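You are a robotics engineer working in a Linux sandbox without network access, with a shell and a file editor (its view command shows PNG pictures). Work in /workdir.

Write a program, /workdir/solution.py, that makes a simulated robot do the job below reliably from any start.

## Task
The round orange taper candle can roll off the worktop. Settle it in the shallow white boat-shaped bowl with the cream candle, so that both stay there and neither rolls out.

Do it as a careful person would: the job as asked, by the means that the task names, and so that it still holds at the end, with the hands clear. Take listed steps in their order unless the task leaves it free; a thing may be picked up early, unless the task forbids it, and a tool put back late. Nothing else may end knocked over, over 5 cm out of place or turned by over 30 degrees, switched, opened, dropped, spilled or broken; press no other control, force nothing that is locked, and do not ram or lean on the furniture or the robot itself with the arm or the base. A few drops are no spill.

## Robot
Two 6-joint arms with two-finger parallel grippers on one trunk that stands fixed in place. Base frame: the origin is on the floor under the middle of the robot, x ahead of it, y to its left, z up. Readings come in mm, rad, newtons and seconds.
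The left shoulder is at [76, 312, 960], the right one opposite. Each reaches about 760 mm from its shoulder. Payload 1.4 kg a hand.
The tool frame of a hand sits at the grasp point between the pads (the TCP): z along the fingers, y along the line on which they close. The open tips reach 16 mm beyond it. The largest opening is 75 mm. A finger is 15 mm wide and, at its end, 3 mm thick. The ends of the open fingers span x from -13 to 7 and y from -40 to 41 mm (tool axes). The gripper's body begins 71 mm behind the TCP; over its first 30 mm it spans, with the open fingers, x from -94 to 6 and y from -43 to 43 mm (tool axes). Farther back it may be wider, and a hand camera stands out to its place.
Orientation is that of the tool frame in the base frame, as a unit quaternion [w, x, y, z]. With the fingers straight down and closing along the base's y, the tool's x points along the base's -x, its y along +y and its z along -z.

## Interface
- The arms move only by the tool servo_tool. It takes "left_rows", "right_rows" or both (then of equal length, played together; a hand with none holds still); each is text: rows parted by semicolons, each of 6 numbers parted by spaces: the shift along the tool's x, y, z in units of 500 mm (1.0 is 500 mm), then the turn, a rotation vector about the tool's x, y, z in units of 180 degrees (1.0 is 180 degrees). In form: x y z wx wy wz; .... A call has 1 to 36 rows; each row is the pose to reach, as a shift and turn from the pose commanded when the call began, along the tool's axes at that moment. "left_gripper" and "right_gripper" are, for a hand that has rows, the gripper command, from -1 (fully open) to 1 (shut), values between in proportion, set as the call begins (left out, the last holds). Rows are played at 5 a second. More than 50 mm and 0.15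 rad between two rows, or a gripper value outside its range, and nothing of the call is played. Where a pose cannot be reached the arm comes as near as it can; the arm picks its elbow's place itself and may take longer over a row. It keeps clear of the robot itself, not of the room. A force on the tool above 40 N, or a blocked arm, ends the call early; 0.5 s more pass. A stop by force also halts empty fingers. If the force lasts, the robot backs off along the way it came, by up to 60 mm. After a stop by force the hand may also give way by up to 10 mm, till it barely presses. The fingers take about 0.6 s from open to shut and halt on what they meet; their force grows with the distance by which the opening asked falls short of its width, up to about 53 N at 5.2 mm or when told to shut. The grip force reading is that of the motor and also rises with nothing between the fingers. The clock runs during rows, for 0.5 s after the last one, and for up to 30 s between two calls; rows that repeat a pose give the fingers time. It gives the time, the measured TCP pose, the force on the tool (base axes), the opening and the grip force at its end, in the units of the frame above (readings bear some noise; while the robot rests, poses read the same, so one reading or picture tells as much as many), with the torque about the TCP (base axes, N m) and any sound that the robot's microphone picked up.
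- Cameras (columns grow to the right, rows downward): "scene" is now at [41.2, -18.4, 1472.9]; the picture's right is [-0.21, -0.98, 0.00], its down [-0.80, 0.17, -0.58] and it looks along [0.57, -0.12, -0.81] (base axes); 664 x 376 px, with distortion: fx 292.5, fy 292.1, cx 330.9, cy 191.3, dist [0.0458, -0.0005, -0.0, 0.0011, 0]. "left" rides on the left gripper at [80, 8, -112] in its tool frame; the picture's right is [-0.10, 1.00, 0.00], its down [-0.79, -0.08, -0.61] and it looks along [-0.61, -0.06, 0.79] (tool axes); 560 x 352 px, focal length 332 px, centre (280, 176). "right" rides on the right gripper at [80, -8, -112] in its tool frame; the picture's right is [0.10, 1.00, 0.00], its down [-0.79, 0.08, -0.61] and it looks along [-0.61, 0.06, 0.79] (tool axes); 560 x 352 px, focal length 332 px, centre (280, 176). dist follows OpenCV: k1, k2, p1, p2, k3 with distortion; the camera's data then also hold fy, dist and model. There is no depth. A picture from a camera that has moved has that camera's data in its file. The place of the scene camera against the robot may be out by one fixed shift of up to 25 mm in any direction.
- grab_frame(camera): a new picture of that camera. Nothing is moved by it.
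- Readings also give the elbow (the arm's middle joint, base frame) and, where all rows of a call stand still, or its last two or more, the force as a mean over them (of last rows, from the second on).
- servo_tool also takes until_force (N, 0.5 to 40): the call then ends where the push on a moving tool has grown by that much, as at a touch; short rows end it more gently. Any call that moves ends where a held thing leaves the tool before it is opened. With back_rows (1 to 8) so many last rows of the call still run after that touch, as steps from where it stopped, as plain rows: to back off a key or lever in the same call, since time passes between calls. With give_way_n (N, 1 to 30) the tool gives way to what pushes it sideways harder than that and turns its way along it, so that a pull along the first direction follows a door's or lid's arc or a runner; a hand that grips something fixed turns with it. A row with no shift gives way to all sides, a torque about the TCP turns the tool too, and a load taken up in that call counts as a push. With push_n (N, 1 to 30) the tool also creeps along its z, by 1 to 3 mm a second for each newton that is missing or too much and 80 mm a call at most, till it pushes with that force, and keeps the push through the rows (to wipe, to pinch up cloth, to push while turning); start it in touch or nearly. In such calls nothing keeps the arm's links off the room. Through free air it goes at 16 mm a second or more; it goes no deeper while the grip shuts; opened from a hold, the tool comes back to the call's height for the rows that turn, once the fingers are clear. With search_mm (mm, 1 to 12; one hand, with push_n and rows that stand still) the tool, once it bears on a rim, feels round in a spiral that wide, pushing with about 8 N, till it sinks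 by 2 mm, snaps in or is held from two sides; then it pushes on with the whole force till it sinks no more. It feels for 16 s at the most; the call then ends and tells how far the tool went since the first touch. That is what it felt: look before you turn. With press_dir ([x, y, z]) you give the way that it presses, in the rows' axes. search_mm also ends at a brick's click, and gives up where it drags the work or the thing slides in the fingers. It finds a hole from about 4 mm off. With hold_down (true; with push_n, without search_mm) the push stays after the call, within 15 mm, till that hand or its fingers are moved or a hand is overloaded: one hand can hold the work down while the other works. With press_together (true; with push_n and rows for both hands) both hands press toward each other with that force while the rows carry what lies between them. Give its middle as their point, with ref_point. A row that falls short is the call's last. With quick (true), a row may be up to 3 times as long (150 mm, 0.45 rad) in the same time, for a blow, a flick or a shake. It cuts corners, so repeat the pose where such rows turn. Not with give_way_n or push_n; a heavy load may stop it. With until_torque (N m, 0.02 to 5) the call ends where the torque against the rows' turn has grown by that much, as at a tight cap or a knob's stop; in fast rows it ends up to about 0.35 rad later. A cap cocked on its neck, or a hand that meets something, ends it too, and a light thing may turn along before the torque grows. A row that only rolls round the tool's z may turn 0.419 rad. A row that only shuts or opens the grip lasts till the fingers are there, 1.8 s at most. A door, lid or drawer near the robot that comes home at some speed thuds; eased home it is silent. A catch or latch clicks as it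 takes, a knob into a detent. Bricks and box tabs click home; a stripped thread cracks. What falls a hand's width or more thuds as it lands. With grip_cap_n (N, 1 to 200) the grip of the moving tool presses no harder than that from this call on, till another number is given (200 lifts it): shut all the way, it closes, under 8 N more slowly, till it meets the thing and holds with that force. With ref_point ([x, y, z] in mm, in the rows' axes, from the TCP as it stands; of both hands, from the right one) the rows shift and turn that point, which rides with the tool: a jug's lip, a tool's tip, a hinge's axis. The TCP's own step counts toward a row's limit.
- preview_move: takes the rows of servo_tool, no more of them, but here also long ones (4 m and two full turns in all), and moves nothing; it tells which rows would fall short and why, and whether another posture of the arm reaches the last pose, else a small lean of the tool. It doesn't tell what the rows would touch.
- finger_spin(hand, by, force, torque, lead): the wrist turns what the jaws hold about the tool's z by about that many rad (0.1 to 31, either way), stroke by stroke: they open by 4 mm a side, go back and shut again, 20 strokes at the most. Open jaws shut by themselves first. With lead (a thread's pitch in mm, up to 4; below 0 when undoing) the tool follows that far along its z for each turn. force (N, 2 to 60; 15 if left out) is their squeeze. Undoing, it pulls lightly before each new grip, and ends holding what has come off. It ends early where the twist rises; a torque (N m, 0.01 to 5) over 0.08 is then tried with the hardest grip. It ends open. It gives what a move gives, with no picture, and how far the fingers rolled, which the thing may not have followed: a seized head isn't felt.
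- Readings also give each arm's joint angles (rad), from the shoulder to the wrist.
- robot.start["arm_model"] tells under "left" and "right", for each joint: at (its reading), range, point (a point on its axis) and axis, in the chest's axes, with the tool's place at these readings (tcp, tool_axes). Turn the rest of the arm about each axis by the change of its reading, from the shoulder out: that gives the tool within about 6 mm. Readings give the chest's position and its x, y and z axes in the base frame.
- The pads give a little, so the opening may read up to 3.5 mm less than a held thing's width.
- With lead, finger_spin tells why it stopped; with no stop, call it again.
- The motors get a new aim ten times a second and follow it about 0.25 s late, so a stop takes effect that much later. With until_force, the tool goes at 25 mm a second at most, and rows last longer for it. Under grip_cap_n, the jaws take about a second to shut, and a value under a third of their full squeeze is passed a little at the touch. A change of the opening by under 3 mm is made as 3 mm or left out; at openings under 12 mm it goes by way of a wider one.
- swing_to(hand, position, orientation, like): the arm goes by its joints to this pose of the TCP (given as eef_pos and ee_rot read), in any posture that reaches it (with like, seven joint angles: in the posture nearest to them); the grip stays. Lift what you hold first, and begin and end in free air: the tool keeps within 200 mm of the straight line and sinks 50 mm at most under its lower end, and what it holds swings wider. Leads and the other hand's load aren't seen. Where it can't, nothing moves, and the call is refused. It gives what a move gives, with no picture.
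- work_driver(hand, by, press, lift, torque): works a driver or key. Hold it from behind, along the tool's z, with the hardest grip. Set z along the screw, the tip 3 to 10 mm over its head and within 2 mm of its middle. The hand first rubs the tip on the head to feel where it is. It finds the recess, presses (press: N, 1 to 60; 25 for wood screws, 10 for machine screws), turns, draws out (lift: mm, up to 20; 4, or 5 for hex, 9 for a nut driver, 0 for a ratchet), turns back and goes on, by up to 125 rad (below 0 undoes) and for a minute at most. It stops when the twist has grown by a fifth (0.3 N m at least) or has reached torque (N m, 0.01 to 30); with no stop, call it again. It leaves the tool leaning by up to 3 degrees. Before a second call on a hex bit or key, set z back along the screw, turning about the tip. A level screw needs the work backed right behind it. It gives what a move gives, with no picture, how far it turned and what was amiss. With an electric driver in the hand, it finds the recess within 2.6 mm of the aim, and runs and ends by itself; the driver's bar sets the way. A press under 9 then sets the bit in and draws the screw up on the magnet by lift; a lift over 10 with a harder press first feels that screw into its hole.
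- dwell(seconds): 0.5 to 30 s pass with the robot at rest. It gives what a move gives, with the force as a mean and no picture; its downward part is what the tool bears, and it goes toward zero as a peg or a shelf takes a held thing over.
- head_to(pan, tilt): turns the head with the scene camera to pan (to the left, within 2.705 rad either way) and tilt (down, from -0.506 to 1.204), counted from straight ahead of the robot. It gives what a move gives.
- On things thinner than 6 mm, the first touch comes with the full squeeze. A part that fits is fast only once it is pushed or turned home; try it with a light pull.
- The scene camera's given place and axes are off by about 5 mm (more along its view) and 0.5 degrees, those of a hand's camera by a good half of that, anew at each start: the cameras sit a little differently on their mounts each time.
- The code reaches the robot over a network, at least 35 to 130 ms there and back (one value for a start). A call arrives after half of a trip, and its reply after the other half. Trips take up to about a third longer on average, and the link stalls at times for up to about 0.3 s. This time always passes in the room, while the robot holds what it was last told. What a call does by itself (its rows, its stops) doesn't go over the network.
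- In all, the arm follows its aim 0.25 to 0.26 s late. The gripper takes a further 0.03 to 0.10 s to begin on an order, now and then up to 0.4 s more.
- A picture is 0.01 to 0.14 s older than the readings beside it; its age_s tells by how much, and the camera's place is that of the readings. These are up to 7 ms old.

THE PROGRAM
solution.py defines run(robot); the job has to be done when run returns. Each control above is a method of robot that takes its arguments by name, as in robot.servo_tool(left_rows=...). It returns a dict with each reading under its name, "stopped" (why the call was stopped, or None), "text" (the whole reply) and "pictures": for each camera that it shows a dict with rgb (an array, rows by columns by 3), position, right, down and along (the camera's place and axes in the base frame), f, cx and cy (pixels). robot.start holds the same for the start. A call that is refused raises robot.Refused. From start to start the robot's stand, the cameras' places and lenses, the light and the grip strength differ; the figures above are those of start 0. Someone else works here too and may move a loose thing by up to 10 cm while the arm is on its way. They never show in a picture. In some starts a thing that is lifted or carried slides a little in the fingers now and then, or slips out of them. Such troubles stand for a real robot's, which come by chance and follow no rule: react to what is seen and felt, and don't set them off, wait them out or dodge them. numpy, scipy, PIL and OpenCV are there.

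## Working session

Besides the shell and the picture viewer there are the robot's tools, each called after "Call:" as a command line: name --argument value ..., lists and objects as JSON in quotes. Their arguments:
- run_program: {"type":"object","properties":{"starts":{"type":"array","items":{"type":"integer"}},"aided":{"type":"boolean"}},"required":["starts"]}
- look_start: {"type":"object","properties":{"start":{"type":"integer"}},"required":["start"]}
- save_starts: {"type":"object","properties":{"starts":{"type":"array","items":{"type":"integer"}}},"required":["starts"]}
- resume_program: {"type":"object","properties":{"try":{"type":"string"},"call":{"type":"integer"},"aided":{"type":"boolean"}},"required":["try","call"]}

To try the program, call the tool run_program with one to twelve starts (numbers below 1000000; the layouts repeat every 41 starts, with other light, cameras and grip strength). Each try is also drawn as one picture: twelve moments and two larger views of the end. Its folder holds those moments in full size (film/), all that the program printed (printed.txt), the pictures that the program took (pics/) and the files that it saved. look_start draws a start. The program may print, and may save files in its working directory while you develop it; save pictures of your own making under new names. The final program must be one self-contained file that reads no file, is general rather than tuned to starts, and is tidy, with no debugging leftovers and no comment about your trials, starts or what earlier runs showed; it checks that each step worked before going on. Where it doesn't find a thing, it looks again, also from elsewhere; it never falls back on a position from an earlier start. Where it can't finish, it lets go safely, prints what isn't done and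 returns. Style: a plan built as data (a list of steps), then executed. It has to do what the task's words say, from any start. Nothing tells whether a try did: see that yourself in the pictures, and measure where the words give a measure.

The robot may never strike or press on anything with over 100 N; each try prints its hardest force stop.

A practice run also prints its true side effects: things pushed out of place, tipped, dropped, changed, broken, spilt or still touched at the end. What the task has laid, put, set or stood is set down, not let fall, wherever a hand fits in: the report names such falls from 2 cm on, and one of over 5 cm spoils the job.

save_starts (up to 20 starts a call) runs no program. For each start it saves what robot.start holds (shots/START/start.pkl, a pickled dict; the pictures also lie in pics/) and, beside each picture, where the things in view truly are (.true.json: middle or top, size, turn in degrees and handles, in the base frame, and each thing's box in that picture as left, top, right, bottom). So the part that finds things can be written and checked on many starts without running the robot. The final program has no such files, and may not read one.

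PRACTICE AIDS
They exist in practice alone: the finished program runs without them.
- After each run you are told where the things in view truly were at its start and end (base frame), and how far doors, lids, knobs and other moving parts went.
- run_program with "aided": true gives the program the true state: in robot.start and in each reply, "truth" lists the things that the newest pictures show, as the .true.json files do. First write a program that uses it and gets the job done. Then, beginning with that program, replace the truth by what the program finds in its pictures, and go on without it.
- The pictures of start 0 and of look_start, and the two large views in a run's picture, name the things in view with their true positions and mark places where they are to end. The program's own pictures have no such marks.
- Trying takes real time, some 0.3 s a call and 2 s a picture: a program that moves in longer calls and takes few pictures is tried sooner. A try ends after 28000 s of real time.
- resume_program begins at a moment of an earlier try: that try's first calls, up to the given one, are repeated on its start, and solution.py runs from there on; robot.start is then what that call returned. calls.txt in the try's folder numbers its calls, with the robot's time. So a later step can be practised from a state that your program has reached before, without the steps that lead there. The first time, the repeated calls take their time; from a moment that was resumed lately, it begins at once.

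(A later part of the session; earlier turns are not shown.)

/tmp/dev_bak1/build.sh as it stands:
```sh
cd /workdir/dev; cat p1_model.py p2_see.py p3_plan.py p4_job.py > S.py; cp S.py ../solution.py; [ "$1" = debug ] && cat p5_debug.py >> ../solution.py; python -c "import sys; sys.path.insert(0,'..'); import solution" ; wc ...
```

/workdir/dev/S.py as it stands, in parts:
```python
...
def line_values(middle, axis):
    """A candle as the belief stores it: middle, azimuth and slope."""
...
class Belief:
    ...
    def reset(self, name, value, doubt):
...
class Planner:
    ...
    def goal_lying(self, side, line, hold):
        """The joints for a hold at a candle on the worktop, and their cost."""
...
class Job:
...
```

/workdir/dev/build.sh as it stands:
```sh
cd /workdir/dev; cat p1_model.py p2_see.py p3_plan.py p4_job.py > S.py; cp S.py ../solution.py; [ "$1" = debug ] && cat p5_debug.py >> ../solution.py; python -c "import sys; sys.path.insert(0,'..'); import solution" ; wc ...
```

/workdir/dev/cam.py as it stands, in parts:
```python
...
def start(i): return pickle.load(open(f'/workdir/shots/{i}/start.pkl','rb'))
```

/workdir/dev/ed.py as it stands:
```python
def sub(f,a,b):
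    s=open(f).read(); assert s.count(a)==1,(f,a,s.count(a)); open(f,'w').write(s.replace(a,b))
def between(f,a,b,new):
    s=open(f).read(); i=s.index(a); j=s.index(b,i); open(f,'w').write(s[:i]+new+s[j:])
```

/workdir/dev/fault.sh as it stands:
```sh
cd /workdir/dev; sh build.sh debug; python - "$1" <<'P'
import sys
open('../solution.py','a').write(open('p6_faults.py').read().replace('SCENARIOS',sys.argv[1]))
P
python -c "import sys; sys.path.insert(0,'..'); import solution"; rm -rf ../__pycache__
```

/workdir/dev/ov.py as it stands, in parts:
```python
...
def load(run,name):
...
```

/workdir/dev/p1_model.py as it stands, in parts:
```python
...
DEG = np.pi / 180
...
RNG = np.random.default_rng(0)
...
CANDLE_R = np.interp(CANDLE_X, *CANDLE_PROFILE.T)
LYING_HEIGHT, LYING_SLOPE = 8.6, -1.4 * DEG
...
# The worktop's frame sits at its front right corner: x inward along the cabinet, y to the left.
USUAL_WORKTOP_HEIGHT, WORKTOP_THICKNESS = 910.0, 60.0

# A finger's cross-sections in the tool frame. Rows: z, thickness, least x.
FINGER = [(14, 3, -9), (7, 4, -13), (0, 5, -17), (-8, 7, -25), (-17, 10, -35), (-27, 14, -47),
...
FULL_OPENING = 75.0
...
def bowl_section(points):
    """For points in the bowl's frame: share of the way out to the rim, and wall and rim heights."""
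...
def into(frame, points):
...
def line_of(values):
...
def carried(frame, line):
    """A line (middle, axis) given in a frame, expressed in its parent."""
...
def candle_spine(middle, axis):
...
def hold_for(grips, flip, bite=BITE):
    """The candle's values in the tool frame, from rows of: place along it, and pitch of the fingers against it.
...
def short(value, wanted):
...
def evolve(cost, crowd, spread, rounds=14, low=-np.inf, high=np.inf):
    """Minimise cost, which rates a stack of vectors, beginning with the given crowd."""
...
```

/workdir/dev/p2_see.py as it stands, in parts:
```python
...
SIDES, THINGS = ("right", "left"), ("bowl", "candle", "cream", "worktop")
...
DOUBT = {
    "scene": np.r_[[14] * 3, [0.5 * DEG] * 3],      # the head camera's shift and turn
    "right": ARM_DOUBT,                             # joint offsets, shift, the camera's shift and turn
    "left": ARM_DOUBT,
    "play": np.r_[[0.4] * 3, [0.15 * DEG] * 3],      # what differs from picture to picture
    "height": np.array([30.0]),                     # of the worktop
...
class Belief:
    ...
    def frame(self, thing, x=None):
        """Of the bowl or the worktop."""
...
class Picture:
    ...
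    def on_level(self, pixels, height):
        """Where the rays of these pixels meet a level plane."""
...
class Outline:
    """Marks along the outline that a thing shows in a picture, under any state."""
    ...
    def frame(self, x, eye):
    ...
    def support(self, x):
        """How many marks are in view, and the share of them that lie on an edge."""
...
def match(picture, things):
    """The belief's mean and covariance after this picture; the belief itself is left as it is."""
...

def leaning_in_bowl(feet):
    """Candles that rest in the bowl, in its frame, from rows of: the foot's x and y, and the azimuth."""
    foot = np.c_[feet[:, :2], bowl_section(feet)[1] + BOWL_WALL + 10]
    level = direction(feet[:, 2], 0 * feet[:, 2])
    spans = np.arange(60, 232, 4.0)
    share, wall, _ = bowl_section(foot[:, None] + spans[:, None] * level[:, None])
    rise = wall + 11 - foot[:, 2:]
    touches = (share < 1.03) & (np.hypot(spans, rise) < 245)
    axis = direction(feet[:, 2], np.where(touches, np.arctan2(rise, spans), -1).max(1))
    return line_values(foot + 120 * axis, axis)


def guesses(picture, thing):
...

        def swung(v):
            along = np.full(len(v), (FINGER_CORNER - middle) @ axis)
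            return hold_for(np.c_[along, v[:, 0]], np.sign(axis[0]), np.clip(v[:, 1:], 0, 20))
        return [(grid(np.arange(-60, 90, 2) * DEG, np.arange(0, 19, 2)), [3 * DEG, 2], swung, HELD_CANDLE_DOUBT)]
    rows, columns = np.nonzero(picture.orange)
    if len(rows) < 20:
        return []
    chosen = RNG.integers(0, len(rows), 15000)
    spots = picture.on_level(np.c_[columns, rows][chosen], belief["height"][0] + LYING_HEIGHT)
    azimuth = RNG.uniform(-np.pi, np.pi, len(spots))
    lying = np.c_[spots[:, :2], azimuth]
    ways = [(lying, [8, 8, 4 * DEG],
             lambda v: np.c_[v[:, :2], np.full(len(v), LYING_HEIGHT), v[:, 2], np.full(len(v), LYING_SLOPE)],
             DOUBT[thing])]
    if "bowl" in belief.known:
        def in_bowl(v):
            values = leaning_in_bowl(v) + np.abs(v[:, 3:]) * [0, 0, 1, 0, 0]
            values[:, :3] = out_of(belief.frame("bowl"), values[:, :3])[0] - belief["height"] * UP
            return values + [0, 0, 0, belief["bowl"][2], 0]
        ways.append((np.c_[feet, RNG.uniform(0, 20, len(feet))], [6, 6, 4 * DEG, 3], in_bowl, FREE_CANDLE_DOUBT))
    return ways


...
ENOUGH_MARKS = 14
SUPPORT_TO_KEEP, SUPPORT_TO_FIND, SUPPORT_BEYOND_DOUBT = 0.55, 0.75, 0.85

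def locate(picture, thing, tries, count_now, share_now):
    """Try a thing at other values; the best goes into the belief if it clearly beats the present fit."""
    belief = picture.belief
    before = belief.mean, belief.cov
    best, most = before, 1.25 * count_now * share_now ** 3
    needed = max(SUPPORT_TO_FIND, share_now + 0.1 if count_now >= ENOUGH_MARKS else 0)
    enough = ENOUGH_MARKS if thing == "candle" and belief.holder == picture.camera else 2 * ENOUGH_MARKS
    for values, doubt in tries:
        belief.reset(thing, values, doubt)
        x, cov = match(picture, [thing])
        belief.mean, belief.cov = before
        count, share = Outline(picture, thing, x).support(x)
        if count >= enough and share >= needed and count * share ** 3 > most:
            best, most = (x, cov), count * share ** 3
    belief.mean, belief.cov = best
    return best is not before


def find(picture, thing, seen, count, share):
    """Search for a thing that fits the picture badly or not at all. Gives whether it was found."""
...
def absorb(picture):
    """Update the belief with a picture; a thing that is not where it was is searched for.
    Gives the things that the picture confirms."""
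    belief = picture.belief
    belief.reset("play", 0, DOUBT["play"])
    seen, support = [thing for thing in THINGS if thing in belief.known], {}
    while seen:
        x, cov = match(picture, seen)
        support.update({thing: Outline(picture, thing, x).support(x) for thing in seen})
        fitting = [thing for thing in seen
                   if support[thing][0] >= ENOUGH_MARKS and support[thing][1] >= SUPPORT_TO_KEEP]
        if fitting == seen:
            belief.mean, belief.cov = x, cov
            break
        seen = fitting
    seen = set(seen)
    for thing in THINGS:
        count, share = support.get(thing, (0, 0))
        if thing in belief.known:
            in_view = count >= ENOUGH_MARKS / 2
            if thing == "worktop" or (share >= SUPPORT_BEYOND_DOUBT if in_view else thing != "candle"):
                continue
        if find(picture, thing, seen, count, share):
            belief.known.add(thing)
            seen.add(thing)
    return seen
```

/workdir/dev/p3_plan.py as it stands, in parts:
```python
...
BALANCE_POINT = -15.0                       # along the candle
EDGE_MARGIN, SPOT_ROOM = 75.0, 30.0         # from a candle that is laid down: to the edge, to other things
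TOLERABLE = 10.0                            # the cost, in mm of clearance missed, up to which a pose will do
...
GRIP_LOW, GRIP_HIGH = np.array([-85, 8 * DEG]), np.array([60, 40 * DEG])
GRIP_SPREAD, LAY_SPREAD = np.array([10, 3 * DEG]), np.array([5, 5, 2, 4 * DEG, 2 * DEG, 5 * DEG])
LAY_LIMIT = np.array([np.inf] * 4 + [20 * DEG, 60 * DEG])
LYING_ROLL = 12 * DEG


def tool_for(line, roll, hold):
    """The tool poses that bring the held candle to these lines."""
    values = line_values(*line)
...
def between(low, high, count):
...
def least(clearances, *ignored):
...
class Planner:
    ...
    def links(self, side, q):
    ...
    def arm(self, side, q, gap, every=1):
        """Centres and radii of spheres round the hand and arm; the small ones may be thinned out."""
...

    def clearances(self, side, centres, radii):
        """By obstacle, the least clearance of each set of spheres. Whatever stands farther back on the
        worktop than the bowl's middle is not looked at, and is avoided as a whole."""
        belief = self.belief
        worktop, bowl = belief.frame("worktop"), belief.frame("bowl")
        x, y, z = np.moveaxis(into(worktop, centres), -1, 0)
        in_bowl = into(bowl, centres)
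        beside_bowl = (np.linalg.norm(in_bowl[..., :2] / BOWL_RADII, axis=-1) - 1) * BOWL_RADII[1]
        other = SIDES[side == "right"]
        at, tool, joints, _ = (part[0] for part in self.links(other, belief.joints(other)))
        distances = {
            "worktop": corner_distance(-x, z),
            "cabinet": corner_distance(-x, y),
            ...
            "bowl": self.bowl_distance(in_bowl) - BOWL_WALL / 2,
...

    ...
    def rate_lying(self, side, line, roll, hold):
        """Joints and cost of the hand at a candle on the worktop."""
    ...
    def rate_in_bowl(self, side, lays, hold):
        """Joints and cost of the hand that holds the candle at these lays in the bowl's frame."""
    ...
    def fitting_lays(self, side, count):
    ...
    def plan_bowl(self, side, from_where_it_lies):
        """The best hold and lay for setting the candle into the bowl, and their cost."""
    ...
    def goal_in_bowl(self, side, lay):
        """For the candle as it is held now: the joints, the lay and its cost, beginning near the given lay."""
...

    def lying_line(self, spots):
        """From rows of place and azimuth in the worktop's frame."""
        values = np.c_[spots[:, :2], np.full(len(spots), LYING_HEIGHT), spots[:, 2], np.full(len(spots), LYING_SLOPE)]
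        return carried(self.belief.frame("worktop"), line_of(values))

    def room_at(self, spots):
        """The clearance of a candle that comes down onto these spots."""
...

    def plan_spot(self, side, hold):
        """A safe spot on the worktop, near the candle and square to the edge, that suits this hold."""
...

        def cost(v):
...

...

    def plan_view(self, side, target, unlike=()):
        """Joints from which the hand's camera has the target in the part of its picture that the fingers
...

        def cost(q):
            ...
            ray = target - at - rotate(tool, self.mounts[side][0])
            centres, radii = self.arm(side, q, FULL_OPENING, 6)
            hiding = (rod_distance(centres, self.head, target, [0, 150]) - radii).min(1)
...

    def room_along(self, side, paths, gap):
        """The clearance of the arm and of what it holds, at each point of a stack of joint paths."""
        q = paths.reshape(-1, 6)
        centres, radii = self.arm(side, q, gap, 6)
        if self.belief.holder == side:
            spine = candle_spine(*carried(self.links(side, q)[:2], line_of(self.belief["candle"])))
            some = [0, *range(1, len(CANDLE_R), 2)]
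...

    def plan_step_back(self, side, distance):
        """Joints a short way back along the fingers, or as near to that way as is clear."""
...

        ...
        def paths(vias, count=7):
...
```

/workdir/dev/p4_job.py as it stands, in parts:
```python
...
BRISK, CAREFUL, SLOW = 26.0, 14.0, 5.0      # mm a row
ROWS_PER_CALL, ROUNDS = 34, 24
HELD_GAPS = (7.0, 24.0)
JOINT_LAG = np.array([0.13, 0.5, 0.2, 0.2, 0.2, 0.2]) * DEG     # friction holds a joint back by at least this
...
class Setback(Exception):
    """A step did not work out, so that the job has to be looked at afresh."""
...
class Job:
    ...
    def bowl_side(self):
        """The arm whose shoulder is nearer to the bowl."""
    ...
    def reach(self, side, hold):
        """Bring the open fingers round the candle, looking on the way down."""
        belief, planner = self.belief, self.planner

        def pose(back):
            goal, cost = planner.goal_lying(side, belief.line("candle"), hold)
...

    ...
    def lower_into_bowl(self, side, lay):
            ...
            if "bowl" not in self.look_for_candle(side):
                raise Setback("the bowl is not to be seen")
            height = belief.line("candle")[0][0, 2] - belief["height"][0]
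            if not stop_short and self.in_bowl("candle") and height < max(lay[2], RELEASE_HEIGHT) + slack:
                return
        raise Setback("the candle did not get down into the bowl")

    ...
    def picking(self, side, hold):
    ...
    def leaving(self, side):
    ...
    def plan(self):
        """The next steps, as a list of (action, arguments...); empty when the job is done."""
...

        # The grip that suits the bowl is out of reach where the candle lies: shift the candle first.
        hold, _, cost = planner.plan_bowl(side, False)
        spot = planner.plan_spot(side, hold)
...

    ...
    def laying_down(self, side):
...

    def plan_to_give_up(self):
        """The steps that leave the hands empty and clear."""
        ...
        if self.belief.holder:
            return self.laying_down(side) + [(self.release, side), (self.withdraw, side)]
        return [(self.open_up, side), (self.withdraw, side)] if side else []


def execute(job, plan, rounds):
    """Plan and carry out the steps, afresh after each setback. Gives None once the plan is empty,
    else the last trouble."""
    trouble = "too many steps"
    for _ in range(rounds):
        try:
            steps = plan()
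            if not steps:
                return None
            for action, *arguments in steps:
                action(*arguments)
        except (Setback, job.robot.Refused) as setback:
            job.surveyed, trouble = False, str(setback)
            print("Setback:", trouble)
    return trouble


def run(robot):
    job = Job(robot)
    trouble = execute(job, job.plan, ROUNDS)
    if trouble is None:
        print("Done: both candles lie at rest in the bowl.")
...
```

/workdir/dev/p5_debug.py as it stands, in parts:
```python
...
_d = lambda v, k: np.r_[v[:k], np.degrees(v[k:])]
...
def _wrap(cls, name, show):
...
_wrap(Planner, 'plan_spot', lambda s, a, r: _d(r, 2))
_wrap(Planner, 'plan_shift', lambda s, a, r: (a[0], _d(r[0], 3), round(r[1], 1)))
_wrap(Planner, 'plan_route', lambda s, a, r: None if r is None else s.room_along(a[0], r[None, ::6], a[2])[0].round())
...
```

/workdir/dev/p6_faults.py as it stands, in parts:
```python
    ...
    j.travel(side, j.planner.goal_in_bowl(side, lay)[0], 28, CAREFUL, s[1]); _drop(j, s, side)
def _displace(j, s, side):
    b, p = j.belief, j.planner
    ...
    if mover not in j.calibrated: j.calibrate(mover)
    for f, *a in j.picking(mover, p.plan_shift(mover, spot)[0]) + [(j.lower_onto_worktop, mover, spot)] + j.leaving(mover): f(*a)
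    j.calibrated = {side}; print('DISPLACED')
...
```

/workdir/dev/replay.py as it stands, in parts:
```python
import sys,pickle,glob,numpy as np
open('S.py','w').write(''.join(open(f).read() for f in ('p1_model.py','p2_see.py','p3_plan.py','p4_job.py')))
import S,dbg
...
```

```bash
cd /workdir/dev && cp -r . /tmp/dev_backup_1400 2>/dev/null; cat > /tmp/e1.py <<'E'
from ed import *
# ---- planner
sub('p3_plan.py','''LYING_ROLL = 12 * DEG
''','''LYING_ROLL = 12 * DEG
# A spot: place and azimuth of a lying candle, in the worktop's frame.
SPOT_LOW, SPOT_HIGH = np.array([EDGE_MARGIN, 100, -2 * np.pi]), np.array([250, 800, 2 * np.pi])
SPOT_SPREAD = np.array([8, 8, 4 * DEG])
''')
sub('p3_plan.py','''    def lying_line(self, spots):
        """From rows of place and azimuth in the worktop's frame."""
''','''    def lying_line(self, spots):
''')
between('p3_plan.py','    def plan_spot(self, side, hold):','    def plan_view(','''    def rate_spot(self, spots):
        """A candle that is laid down needs room, and has to lie square to the edge so as not to roll off."""
        return short(self.room_at(spots), SPOT_ROOM) + 100 * short(np.abs(np.cos(spots[:, 2])), 0.93)

    def rate_hold_at(self, side, spots, hold):
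        """The cost of having this hold at these spots, with reach to spare."""
        q, cost = self.rate_lying(side, self.lying_line(spots), np.zeros(len(spots)), hold)
        return cost + 10 * short(q[:, 2], 1.0)

    def plan_spot(self, side):
        """A spot nearby for the candle that this hand holds."""
        here = into(self.belief.frame("worktop"), self.belief.line("candle")[0])[0, 0, :2]

        def cost(v):
            return (self.rate_spot(v) + self.rate_hold_at(side, v, self.belief["candle"])
                    + 0.01 * np.hypot(*(v[:, :2] - here).T))
        return evolve(cost, between(SPOT_LOW, SPOT_HIGH, 2500), SPOT_SPREAD, 12, SPOT_LOW, SPOT_HIGH)[0]

    def plan_shift(self, mover, taker, next_hold):
        """How an arm best brings the candle to where the taker can get the next hold, or toward there.
        Gives the rating of that, the cost of the move alone, the mover's hold and the spot."""
        line = self.belief.line("candle")
        low = np.r_[SPOT_LOW, GRIP_LOW, -LYING_ROLL, -LYING_ROLL]
        high = np.r_[SPOT_HIGH, GRIP_HIGH + [30, 0], LYING_ROLL, LYING_ROLL]

        def search(flip):
            def moving(v):
                hold = hold_for(v[:, 3:5], flip)
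                return (self.rate_lying(mover, line, v[:, 5], hold)[1] + 0.03 * np.abs(v[:, 3] - BALANCE_POINT)
                        + self.rate_lying(mover, self.lying_line(v), v[:, 6], hold)[1] + self.rate_spot(v))

            def rating(v):
                taking = self.rate_hold_at(taker, v, next_hold)
                return moving(v) + np.minimum(taking, 0.1 * taking + 0.9 * TOLERABLE)
            spread = np.r_[2 * SPOT_SPREAD, GRIP_SPREAD, 3 * DEG, 3 * DEG]
            best, value = evolve(rating, between(low, high, 2400), spread, 16, low, high)
            return value, moving(best[None])[0], hold_for(best[None, 3:5], flip)[0], best[:3]
        return min(search(1), search(-1), key=lambda result: result[0])

''')
sub('p3_plan.py',"centres, radii = self.arm(side, q, FULL_OPENING, 6)","centres, radii = self.arm_and_load(side, q, FULL_OPENING)")
between('p3_plan.py','    def room_along(self, side, paths, gap):','    def plan_step_back(','''    def room_along(self, side, paths, gap):
        """The clearance of the arm and of what it holds, at each point of a stack of joint paths."""
        spheres = self.arm_and_load(side, paths.reshape(-1, 6), gap)
        return least(self.clearances(side, *spheres)).reshape(paths.shape[:-1])

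''')
sub('p3_plan.py','''    def clearances(self, side, centres, radii):''','''    def arm_and_load(self, side, q, gap):
        """The same, thinned out, together with the candle if this hand holds it."""
        centres, radii = self.arm(side, q, gap, 6)
        if self.belief.holder != side:
            return centres, radii
        spine = candle_spine(*carried(self.links(side, q)[:2], line_of(self.belief["candle"])))
        some = [0, *range(1, len(CANDLE_R), 2)]
        return np.concatenate([centres, spine[:, some]], 1), np.r_[radii, CANDLE_R[some]]

    def clearances(self, side, centres, radii):''')
# ---- job
between('p4_job.py','''        hold, _, cost = planner.plan_bowl(side, False)''','    def plan_to_give_up(','''        next_hold, _, cost = planner.plan_bowl(side, False)
        if cost > 1.5 * TOLERABLE:
            raise Setback("the bowl is out of reach")
        shifts = {mover: planner.plan_shift(mover, side, next_hold) for mover in SIDES}
        mover = min(SIDES, key=lambda name: shifts[name][0] + 4 * (name != side))
        _, cost, hold, spot = shifts[mover]
        if cost > 1.5 * TOLERABLE:
            raise Setback("the candle is out of reach")
        if mover not in self.calibrated:
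            return [(self.calibrate, mover)]
        return self.picking(mover, hold) + [(self.lower_onto_worktop, mover, spot)] + self.leaving(mover)

    def plan_for_held_candle(self, side):
        """Into the bowl if, after a clear look, the hold allows it; else back onto the worktop."""
        if side == self.bowl_side():
            if not self.surveyed:
                return [(self.stand_by, side), (self.survey,)]
            lays = self.planner.fitting_lays(side, 1500)
            lay = lays[np.argmin(self.planner.rate_in_bowl(side, lays, self.belief["candle"])[1])]
            for _ in range(3):
                _, lay, cost = self.planner.goal_in_bowl(side, lay)
            if cost < TOLERABLE:
                return [(self.lower_into_bowl, side, lay)] + self.leaving(side)
        return [(self.lower_onto_worktop, side, self.planner.plan_spot(side))] + self.leaving(side)

''')
sub('p4_job.py','''            return self.laying_down(side) + [(self.release, side), (self.withdraw, side)]
''','''            spot = self.planner.plan_spot(side)
            return [(self.lower_onto_worktop, side, spot), (self.release, side), (self.withdraw, side)]
''')
sub('p4_job.py','''        belief, planner = self.belief, self.planner
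        for stop_short, slack in ((110, 0)''','''        belief, planner = self.belief, self.planner
        bowl = belief["bowl"].copy()
        for stop_short, slack in ((110, 0)''')
sub('p4_job.py','''                raise Setback("the bowl is not to be seen")
''','''                raise Setback("the bowl is not to be seen")
            if (np.abs(belief["bowl"] - bowl) > [10, 10, 5 * DEG]).any():
                raise Setback("the bowl has moved")
''')
between('p4_job.py','def execute(job, plan, rounds):','def run(robot):','''def execute(job, plan, rounds):
    """Plan and carry out the steps, afresh after each setback. Gives None once the plan is empty,
    else the trouble that ended the work."""
    troubles = []
    for _ in range(rounds):
        try:
            steps = plan()
            if not steps:
                return None
            for action, *arguments in steps:
                action(*arguments)
        except (Setback, job.robot.Refused) as setback:
            print("Setback:", setback)
            job.surveyed = False
            troubles.append(str(setback))
            if troubles.count(troubles[-1]) == PATIENCE:
                return troubles[-1]
    return "too many steps"


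''')
sub('p4_job.py','ROWS_PER_CALL, ROUNDS = 34, 24\n','ROWS_PER_CALL = 34\nROUNDS, PATIENCE = 30, 6                    # how many plans in all, and how often the same setback\n')
# ---- seeing
sub('p2_see.py','''    chosen = RNG.integers(0, len(rows), 15000)
    spots = picture.on_level(np.c_[columns, rows][chosen], belief["height"][0] + LYING_HEIGHT)
    azimuth = RNG.uniform(-np.pi, np.pi, len(spots))
    lying = np.c_[spots[:, :2], azimuth]
    ways = [(lying, [8, 8, 4 * DEG],
             lambda v: np.c_[v[:, :2], np.full(len(v), LYING_HEIGHT), v[:, 2], np.full(len(v), LYING_SLOPE)],
             DOUBT[thing])]
''','''    chosen = RNG.integers(0, len(rows), 15000)
    middles = picture.on_level(np.c_[columns, rows][chosen], belief["height"][0] + LYING_HEIGHT)
    spots = np.c_[middles[:, :2], RNG.uniform(-np.pi, np.pi, len(middles))]
    possible = np.linalg.norm(middles[:, :2], axis=1) < WORK_RANGE
    if "worktop" in belief.known:
        possible &= (into(belief.frame("worktop"), middles)[0, :, :2] > -25).all(1)
    if "bowl" in belief.known:
        spines = candle_spine(middles, line_of(lying_at(spots))[1])
        possible &= (bowl_section(into(belief.frame("bowl"), spines))[0] > 0.6).all(1)
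    ways = [(spots[possible], [8, 8, 4 * DEG], lying_at, DOUBT[thing])] if possible.sum() >= 100 else []
''')
sub('p2_see.py','''def leaning_in_bowl(feet):''','''def lying_at(spots):
    """Candles that lie on the worktop, from rows of: the middle's x and y, and the azimuth."""
    return np.c_[spots[:, :2], np.full(len(spots), LYING_HEIGHT), spots[:, 2], np.full(len(spots), LYING_SLOPE)]


def leaning_in_bowl(feet):''')
sub('p3_plan.py','''        values = np.c_[spots[:, :2], np.full(len(spots), LYING_HEIGHT), spots[:, 2], np.full(len(spots), LYING_SLOPE)]
        return carried(self.belief.frame("worktop"), line_of(values))''','''        return carried(self.belief.frame("worktop"), line_of(lying_at(spots)))''')
sub('p1_model.py','''USUAL_WORKTOP_HEIGHT, WORKTOP_THICKNESS = 910.0, 60.0
''','''USUAL_WORKTOP_HEIGHT, WORKTOP_THICKNESS = 910.0, 60.0
WORK_RANGE = 1200.0     # how far from the robot's middle the candle is looked for
''')
between('p2_see.py','    seen, support = [thing for thing in THINGS','        if find(picture, thing, seen, count, share):','''    seen = [thing for thing in THINGS if thing in belief.known]
    while seen:
        x, cov = match(picture, seen)
        fitting = [thing for thing in seen if fits(*Outline(picture, thing, x).support(x))]
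        if fitting == seen:
            belief.mean, belief.cov = x, cov
            break
        seen = fitting
    seen = set(seen)
    for thing in THINGS:
        count, share = 0, 0
        if thing in belief.known:
            count, share = Outline(picture, thing, belief.mean).support(belief.mean)
            if not fits(count, share):
                seen.discard(thing)
            in_view = count >= ENOUGH_MARKS / 2
            if thing == "worktop" or (share >= SUPPORT_BEYOND_DOUBT if in_view else thing != "candle"):
                continue
''')
sub('p2_see.py','''def locate(picture, thing, tries''','''def fits(count, share):
    return count >= ENOUGH_MARKS and share >= SUPPORT_TO_KEEP


def locate(picture, thing, tries''')
sub('p5_debug.py',"_wrap(Planner, 'plan_shift', lambda s, a, r: (a[0], _d(r[0], 3), round(r[1], 1)))","_wrap(Planner, 'plan_shift', lambda s, a, r: (a[0], round(r[0], 1), round(r[1], 1), _d(r[2], 3), _d(r[3], 2)))")
E
PYTHONPATH=. python /tmp/e1.py && sh build.sh && cat replay.py t_batch.py | head -80
```

```text
1436 S.py
import sys,pickle,glob,numpy as np
open('S.py','w').write(''.join(open(f).read() for f in ('p1_model.py','p2_see.py','p3_plan.py','p4_job.py')))
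import S,dbg
np.set_printoptions(precision=1,suppress=True,linewidth=220)
d=lambda v,k:np.r_[v[:k],np.degrees(v[k:])]
run=glob.glob('../runs/'+sys.argv[1])[0]
st,log=pickle.load(open(run+'/log.pkl','rb'))[:2]
ims=[]
for j in eval(sys.argv[2]):
    e=log[j]; b=S.Belief(st); b.reading=e['reading']; b.mean,b.cov,b.known,b.holder=e['pre']
    pic=S.Picture(e['camera'],e['data'],b); pre=d(b['candle'],3); seen=S.absorb(pic)
    print(j,e['camera'],' '.join('%s%s:%d/%.2f' % (t[:2], '' if t in seen else '!', *S.Outline(pic, t, b.mean).support(b.mean)) for t in S.THINGS if t in b.known),pre,'->',d(b['candle'],3),b['height'],d(b['bowl'],2))
    ims.append(dbg.overlay(S,pic,float(sys.argv[3]) if len(sys.argv)>3 else 1.1))
dbg.sheet(ims[:12],int(sys.argv[4]) if len(sys.argv)>4 else 3,'../pics/z.png')
import sys,pickle,json,time,numpy as np
open('S.py','w').write(open('p1_model.py').read()+open('p2_see.py').read())
import S,dbg
from scipy.optimize import least_squares
np.set_printoptions(precision=2,suppress=True,linewidth=220)
st=pickle.load(open('../shots/0/start.pkl','rb')); log=pickle.load(open('../runs/004_start0/log.pkl','rb'))
b=S.Belief({s:S.Chain(st,s) for s in ('right','left')}); pic=S.Picture('scene',st['pictures']['scene'],st,b); S.absorb(pic)
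S.locate=lambda *a:False
d=lambda v,k:np.r_[v[:k],np.degrees(v[k:])]
V=[]
for j in [17,20,18,4,1,7,9,14,16,0,2,3,5,6,8,10,11,12,15,19,21]+list(range(27,37)):
    cam,data,r=log[j]
    pic=S.Picture(cam,data,r,b); seen,miss=S.absorb(pic)
    for t in seen:
        if t=='worktop': continue
        o=S.Outline(pic,t,b.mean); off,n,dep,sh=(p[0] for p in o.compare(b.mean[None])); uv=o.pixels(b.mean[None])[0][0]
        ok=sh&(np.linalg.norm(off,axis=1)<3); V.append((j,o,uv-off,ok))
    print(j,seen,miss,end='; ')
J=sorted({v[0] for v in V}); sd=np.concatenate(list(S.DOUBT.values())); x0=b.mean.copy(); n=len(x0)
pr=np.zeros(n); free=np.ones(n,bool)
for k in ('right','left','scene','play'): free[S.AT[k]]=False
ang=np.linspace(0,2*np.pi,80,endpoint=False)
def res(p,shape):
    x=p[:n]; sh=p[n:n+6]*shape; play=p[n+6:].reshape(-1,6); out=[np.where(free,(x-x0)/sd*.1,x/sd),p[n:n+6]/10,(play/S.DOUBT['play']).ravel()]
    for j,o,e,ok in V:
        xx=x.copy(); xx[S.AT['play']]=play[J.index(j)]
        if o.thing=='bowl':
            f=lambda a:np.c_[(154.4+sh[0])*np.cos(a),(107.4+sh[1])*np.sin(a),94+sh[2]-(11.8+sh[3])*np.sin(a)**2+sh[4]*np.sin(2*a)**2]
            o.marks=f(ang); o.ahead=o.marks+S.unit(f(ang+.01)-o.marks); ex=0
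        else: ex=sh[5]
        uv,nr,dep=(q[0] for q in o.pixels(xx[None])); out.append((((uv-e)*nr).sum(1)+ex*332/dep)[ok]/1.2)
    return np.concatenate(out)
for shape in (0,1):
    p=np.r_[x0,np.zeros(6+6*len(J))]; sc=np.r_[sd,np.ones(6),np.tile(S.DOUBT['play'],len(J))]
    r=least_squares(res,p,args=(shape,),x_scale=sc,max_nfev=5,loss='soft_l1'); x=r.x
    g=lambda k:x[S.AT[k]]
    print('\ncost',r.cost,'shape',x[n:n+6],'h',g('height'),'bowl',d(g('bowl'),2),'cand',d(g('candle'),3),'cr',d(g('cream'),3),'\n',np.degrees(g('right')[:6]),g('right')[6:12],np.degrees(g('left')[:6]),g('left')[6:12],'play sd',d(x[n+6:].reshape(-1,6).std(0),3))
```

```bash
cd /workdir/dev && cat > t_shift.py <<'E'
import sys,pickle,json,time,numpy as np
import S
np.set_printoptions(precision=0,suppress=True,linewidth=220)
d=lambda v,k:np.r_[v[:k],np.degrees(v[k:])]
D=S.DEG
class R:
    Refused=Exception
    def __init__(s,st): s.start=st
for i,dx,dy,da,bx,by in eval(sys.argv[1]):
    st=pickle.load(open(f'../shots/{i}/start.pkl','rb')); T=json.load(open(f'../shots/{i}/pics/000_scene.true.json'))['things']
    j=S.Job(R(st)); b=j.belief; P=j.planner; c=T[1]['centre']
    b.reset('height',920,[1]); b.reset('bowl',[c[0]+bx,c[1]+by,52.5*D],[1]*3); b.reset('worktop',[c[0]-232,c[1]-174,0],[1]*3); b.reset('cream',[-50.3,28,63,146*D,24.4*D],[1]*5); b.reset('candle',[c[0]-160+dx,c[1]+257+dy,8.6,np.pi+da*D,-1.4*D],[1]*5); b.known={'bowl','cream','candle','worktop'}
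    j.surveyed=True; j.calibrated={'left','right'}
    out=f'{i} {(dx,dy,da,bx,by)} candle {d(b["candle"],3)[[0,1,3]]}:'; t=time.time()
    for k in range(4):
        try: steps=j.plan()
        except S.Setback as e: out+=' SETBACK '+str(e); break
        side,hold=steps[0][1:]
        if steps[3][0].__name__=='lower_into_bowl': out+=f' bowl {side} hold {d(hold,3)}'; break
        spot=steps[3][2]; m,a=P.lying_line(spot[None]); out+=f' shift {side} cost {P.goal_lying(side,b.line("candle"),hold)[1]:.0f}/{P.goal_lying(side,(m,a),hold)[1]:.0f} to {d(spot,2)};'
        b.reset('candle',S.line_values(m[0]-[0,0,920],a[0]),[1]*5)
    print(out,'(%.0fs)'%(time.time()-t),flush=True)
E
export OMP_NUM_THREADS=1 OPENBLAS_NUM_THREADS=1
(python t_shift.py "[(11,0,0,0,0,0),(25,39,213,20,0,0),(26,74,17,-40,0,0),(11,70,70,0,0,0),(11,100,0,20,0,0),(0,0,100,0,0,0)]" > /tmp/a.txt 2>&1 &  python t_shift.py "[(2,100,0,-20,0,0),(0,-50,80,-30,0,0),(5,0,100,60,0,0),(5,60,-80,90,0,0),(1,0,0,180,0,0),(2,0,0,0,0,0)]" > /tmp/b.txt 2>&1; wait); cat /tmp/a.txt /tmp/b.txt
```

```text
11 (0, 0, 0, 0, 0) candle [525.  99. 180.]: shift right cost 0/0 to [ 75. 299. 197.]; bowl right hold [ 33.   0. -14.   0. -36.] (31s)
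25 (39, 213, 20, 0, 0) candle [514. 312. 200.]: shift left cost 0/0 to [  83.  328. -169.]; bowl right hold [ 31.   0.  -7.   0. -29.] (30s)
26 (74, 17, -40, 0, 0) candle [549. 116. 140.]: shift left cost 0/0 to [ 76. 308. 196.]; bowl right hold [ 34.   0. -11.   0. -32.] (31s)
11 (70, 70, 0, 0, 0) candle [595. 169. 180.]: shift left cost 0/0 to [  75.  302. -168.]; bowl right hold [ 35.   0. -17.   0. -38.] (31s)
11 (100, 0, 20, 0, 0) candle [625.  99. 200.]: shift right cost 2/0 to [ 75. 288. 201.]; bowl right hold [ 30.   0. -10.   0. -33.] (31s)
0 (0, 100, 0, 0, 0) candle [425. 249. 180.]: shift left cost 0/0 to [  76.  301. -163.]; bowl right hold [ 25.   0.  -3.   0. -27.] (30s)
2 (100, 0, -20, 0, 0) candle [625.  49. 160.]: shift left cost 0/0 to [  75.  317. -174.]; bowl right hold [ 28.   0.  -6.   0. -31.] (30s)
0 (-50, 80, -30, 0, 0) candle [375. 229. 150.]: shift left cost 0/0 to [  75.  309. -161.]; bowl right hold [ 32.   0. -11.   0. -34.] (30s)
5 (0, 100, 60, 0, 0) candle [475. 199. 240.]: shift right cost 0/0 to [  85.  301. -159.]; bowl right hold [ 27.   0.  -5.   0. -30.] (31s)
5 (60, -80, 90, 0, 0) candle [535.  19. 270.]: shift left cost 0/0 to [ 75. 397. -19.]; bowl right hold [ -68.    0.   51. -180.   31.] (31s)
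1 (0, 0, 180, 0, 0) candle [475.  49. 360.]: bowl right hold [  26.    0.  -10. -180.   38.] (9s)
2 (0, 0, 0, 0, 0) candle [525.  49. 180.]: bowl right hold [ 30.   0. -15.   0. -40.] (8s)
```

```bash
cd /workdir/dev && export OMP_NUM_THREADS=1 OPENBLAS_NUM_THREADS=1
(python t_shift.py "[(11,0,0,0,0,100),(11,0,0,0,-70,70),(11,0,0,0,60,0),(11,0,0,0,0,-70),(11,0,0,0,70,70),(11,0,0,0,-100,0)]" > /tmp/a.txt 2>&1 &  python t_shift.py "[(0,0,0,0,0,100),(0,0,0,0,-70,70),(1,0,0,0,100,0),(1,0,0,0,0,-70),(1,0,0,0,70,70),(1,0,0,0,-100,0)]" > /tmp/b.txt 2>&1; wait); cat /tmp/a.txt /tmp/b.txt
```

```text
11 (0, 0, 0, 0, 100) candle [525.  99. 180.]: bowl right hold [-46.   0.  49.   0. -40.] (9s)
11 (0, 0, 0, -70, 70) candle [525.  99. 180.]: bowl right hold [-39.   0.  44.   0. -40.] (9s)
11 (0, 0, 0, 60, 0) candle [525.  99. 180.]: SETBACK the bowl is out of reach (15s)
11 (0, 0, 0, 0, -70) candle [525.  99. 180.]: shift right cost 0/0 to [ 75. 262. 197.]; bowl right hold [ 55.   0. -35.   0. -40.] (32s)
11 (0, 0, 0, 70, 70) candle [525.  99. 180.]: SETBACK the bowl is out of reach (16s)
11 (0, 0, 0, -100, 0) candle [525.  99. 180.]: bowl right hold [-45.   0.  49.   0. -40.] (9s)
0 (0, 0, 0, 0, 100) candle [425. 149. 180.]: bowl right hold [-36.   0.  40.   0. -40.] (9s)
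0 (0, 0, 0, -70, 70) candle [425. 149. 180.]: bowl right hold [-32.   0.  37.   0. -40.] (9s)
1 (0, 0, 0, 100, 0) candle [475.  49. 180.]: bowl right hold [ 31.   0. -12.   0. -37.] (9s)
1 (0, 0, 0, 0, -70) candle [475.  49. 180.]: bowl right hold [ 62.   0. -41.   0. -40.] (9s)
1 (0, 0, 0, 70, 70) candle [475.  49. 180.]: bowl right hold [ 37.   0. -21.   0. -40.] (9s)
1 (0, 0, 0, -100, 0) candle [475.  49. 180.]: bowl right hold [ 32.   0. -11.   0. -34.] (9s)
```

```bash
cd /workdir/dev && cat > /tmp/e2.py <<'E'
from ed import *
sub('p6_faults.py','''def _displace(j, s, side):''','''def _old_shift(self, side, spot):
    lines = self.belief.line("candle"), self.lying_line(spot[None])
    low, high = np.r_[GRIP_LOW, -LYING_ROLL, -LYING_ROLL], np.r_[GRIP_HIGH + [30, 0], LYING_ROLL, LYING_ROLL]
    results = []
    for flip in (1, -1):
        def cost(v):
            hold = hold_for(v[:, :2], flip)
            return (sum(self.rate_lying(side, line, roll, hold)[1] for line, roll in zip(lines, v[:, 2:].T)) + 0.03 * np.abs(v[:, 0] - BALANCE_POINT))
        best, value = evolve(cost, between(low, high, 600), np.r_[GRIP_SPREAD, 3 * DEG, 3 * DEG], 8, low, high)
        results.append((hold_for(best[None, :2], flip)[0], value))
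    print('old shift', [r[1] for r in results])
    return min(results, key=lambda result: result[1])
def _displace(j, s, side):''')
sub('p6_faults.py','p.plan_shift(mover, spot)[0]','_old_shift(p, mover, spot)[0]')
E
PYTHONPATH=. python /tmp/e2.py && sh fault.sh "{19:('bowl',-40,70,10),20:('bowl',-15,12,0),13:('bowl',60,-60,-10),23:('way',260),25:('displace',110,600,200,'left'),26:('displace',170,500,150,'left'),27:('bowl',-70,-20,0)}"
```

```text
1436 S.py
```

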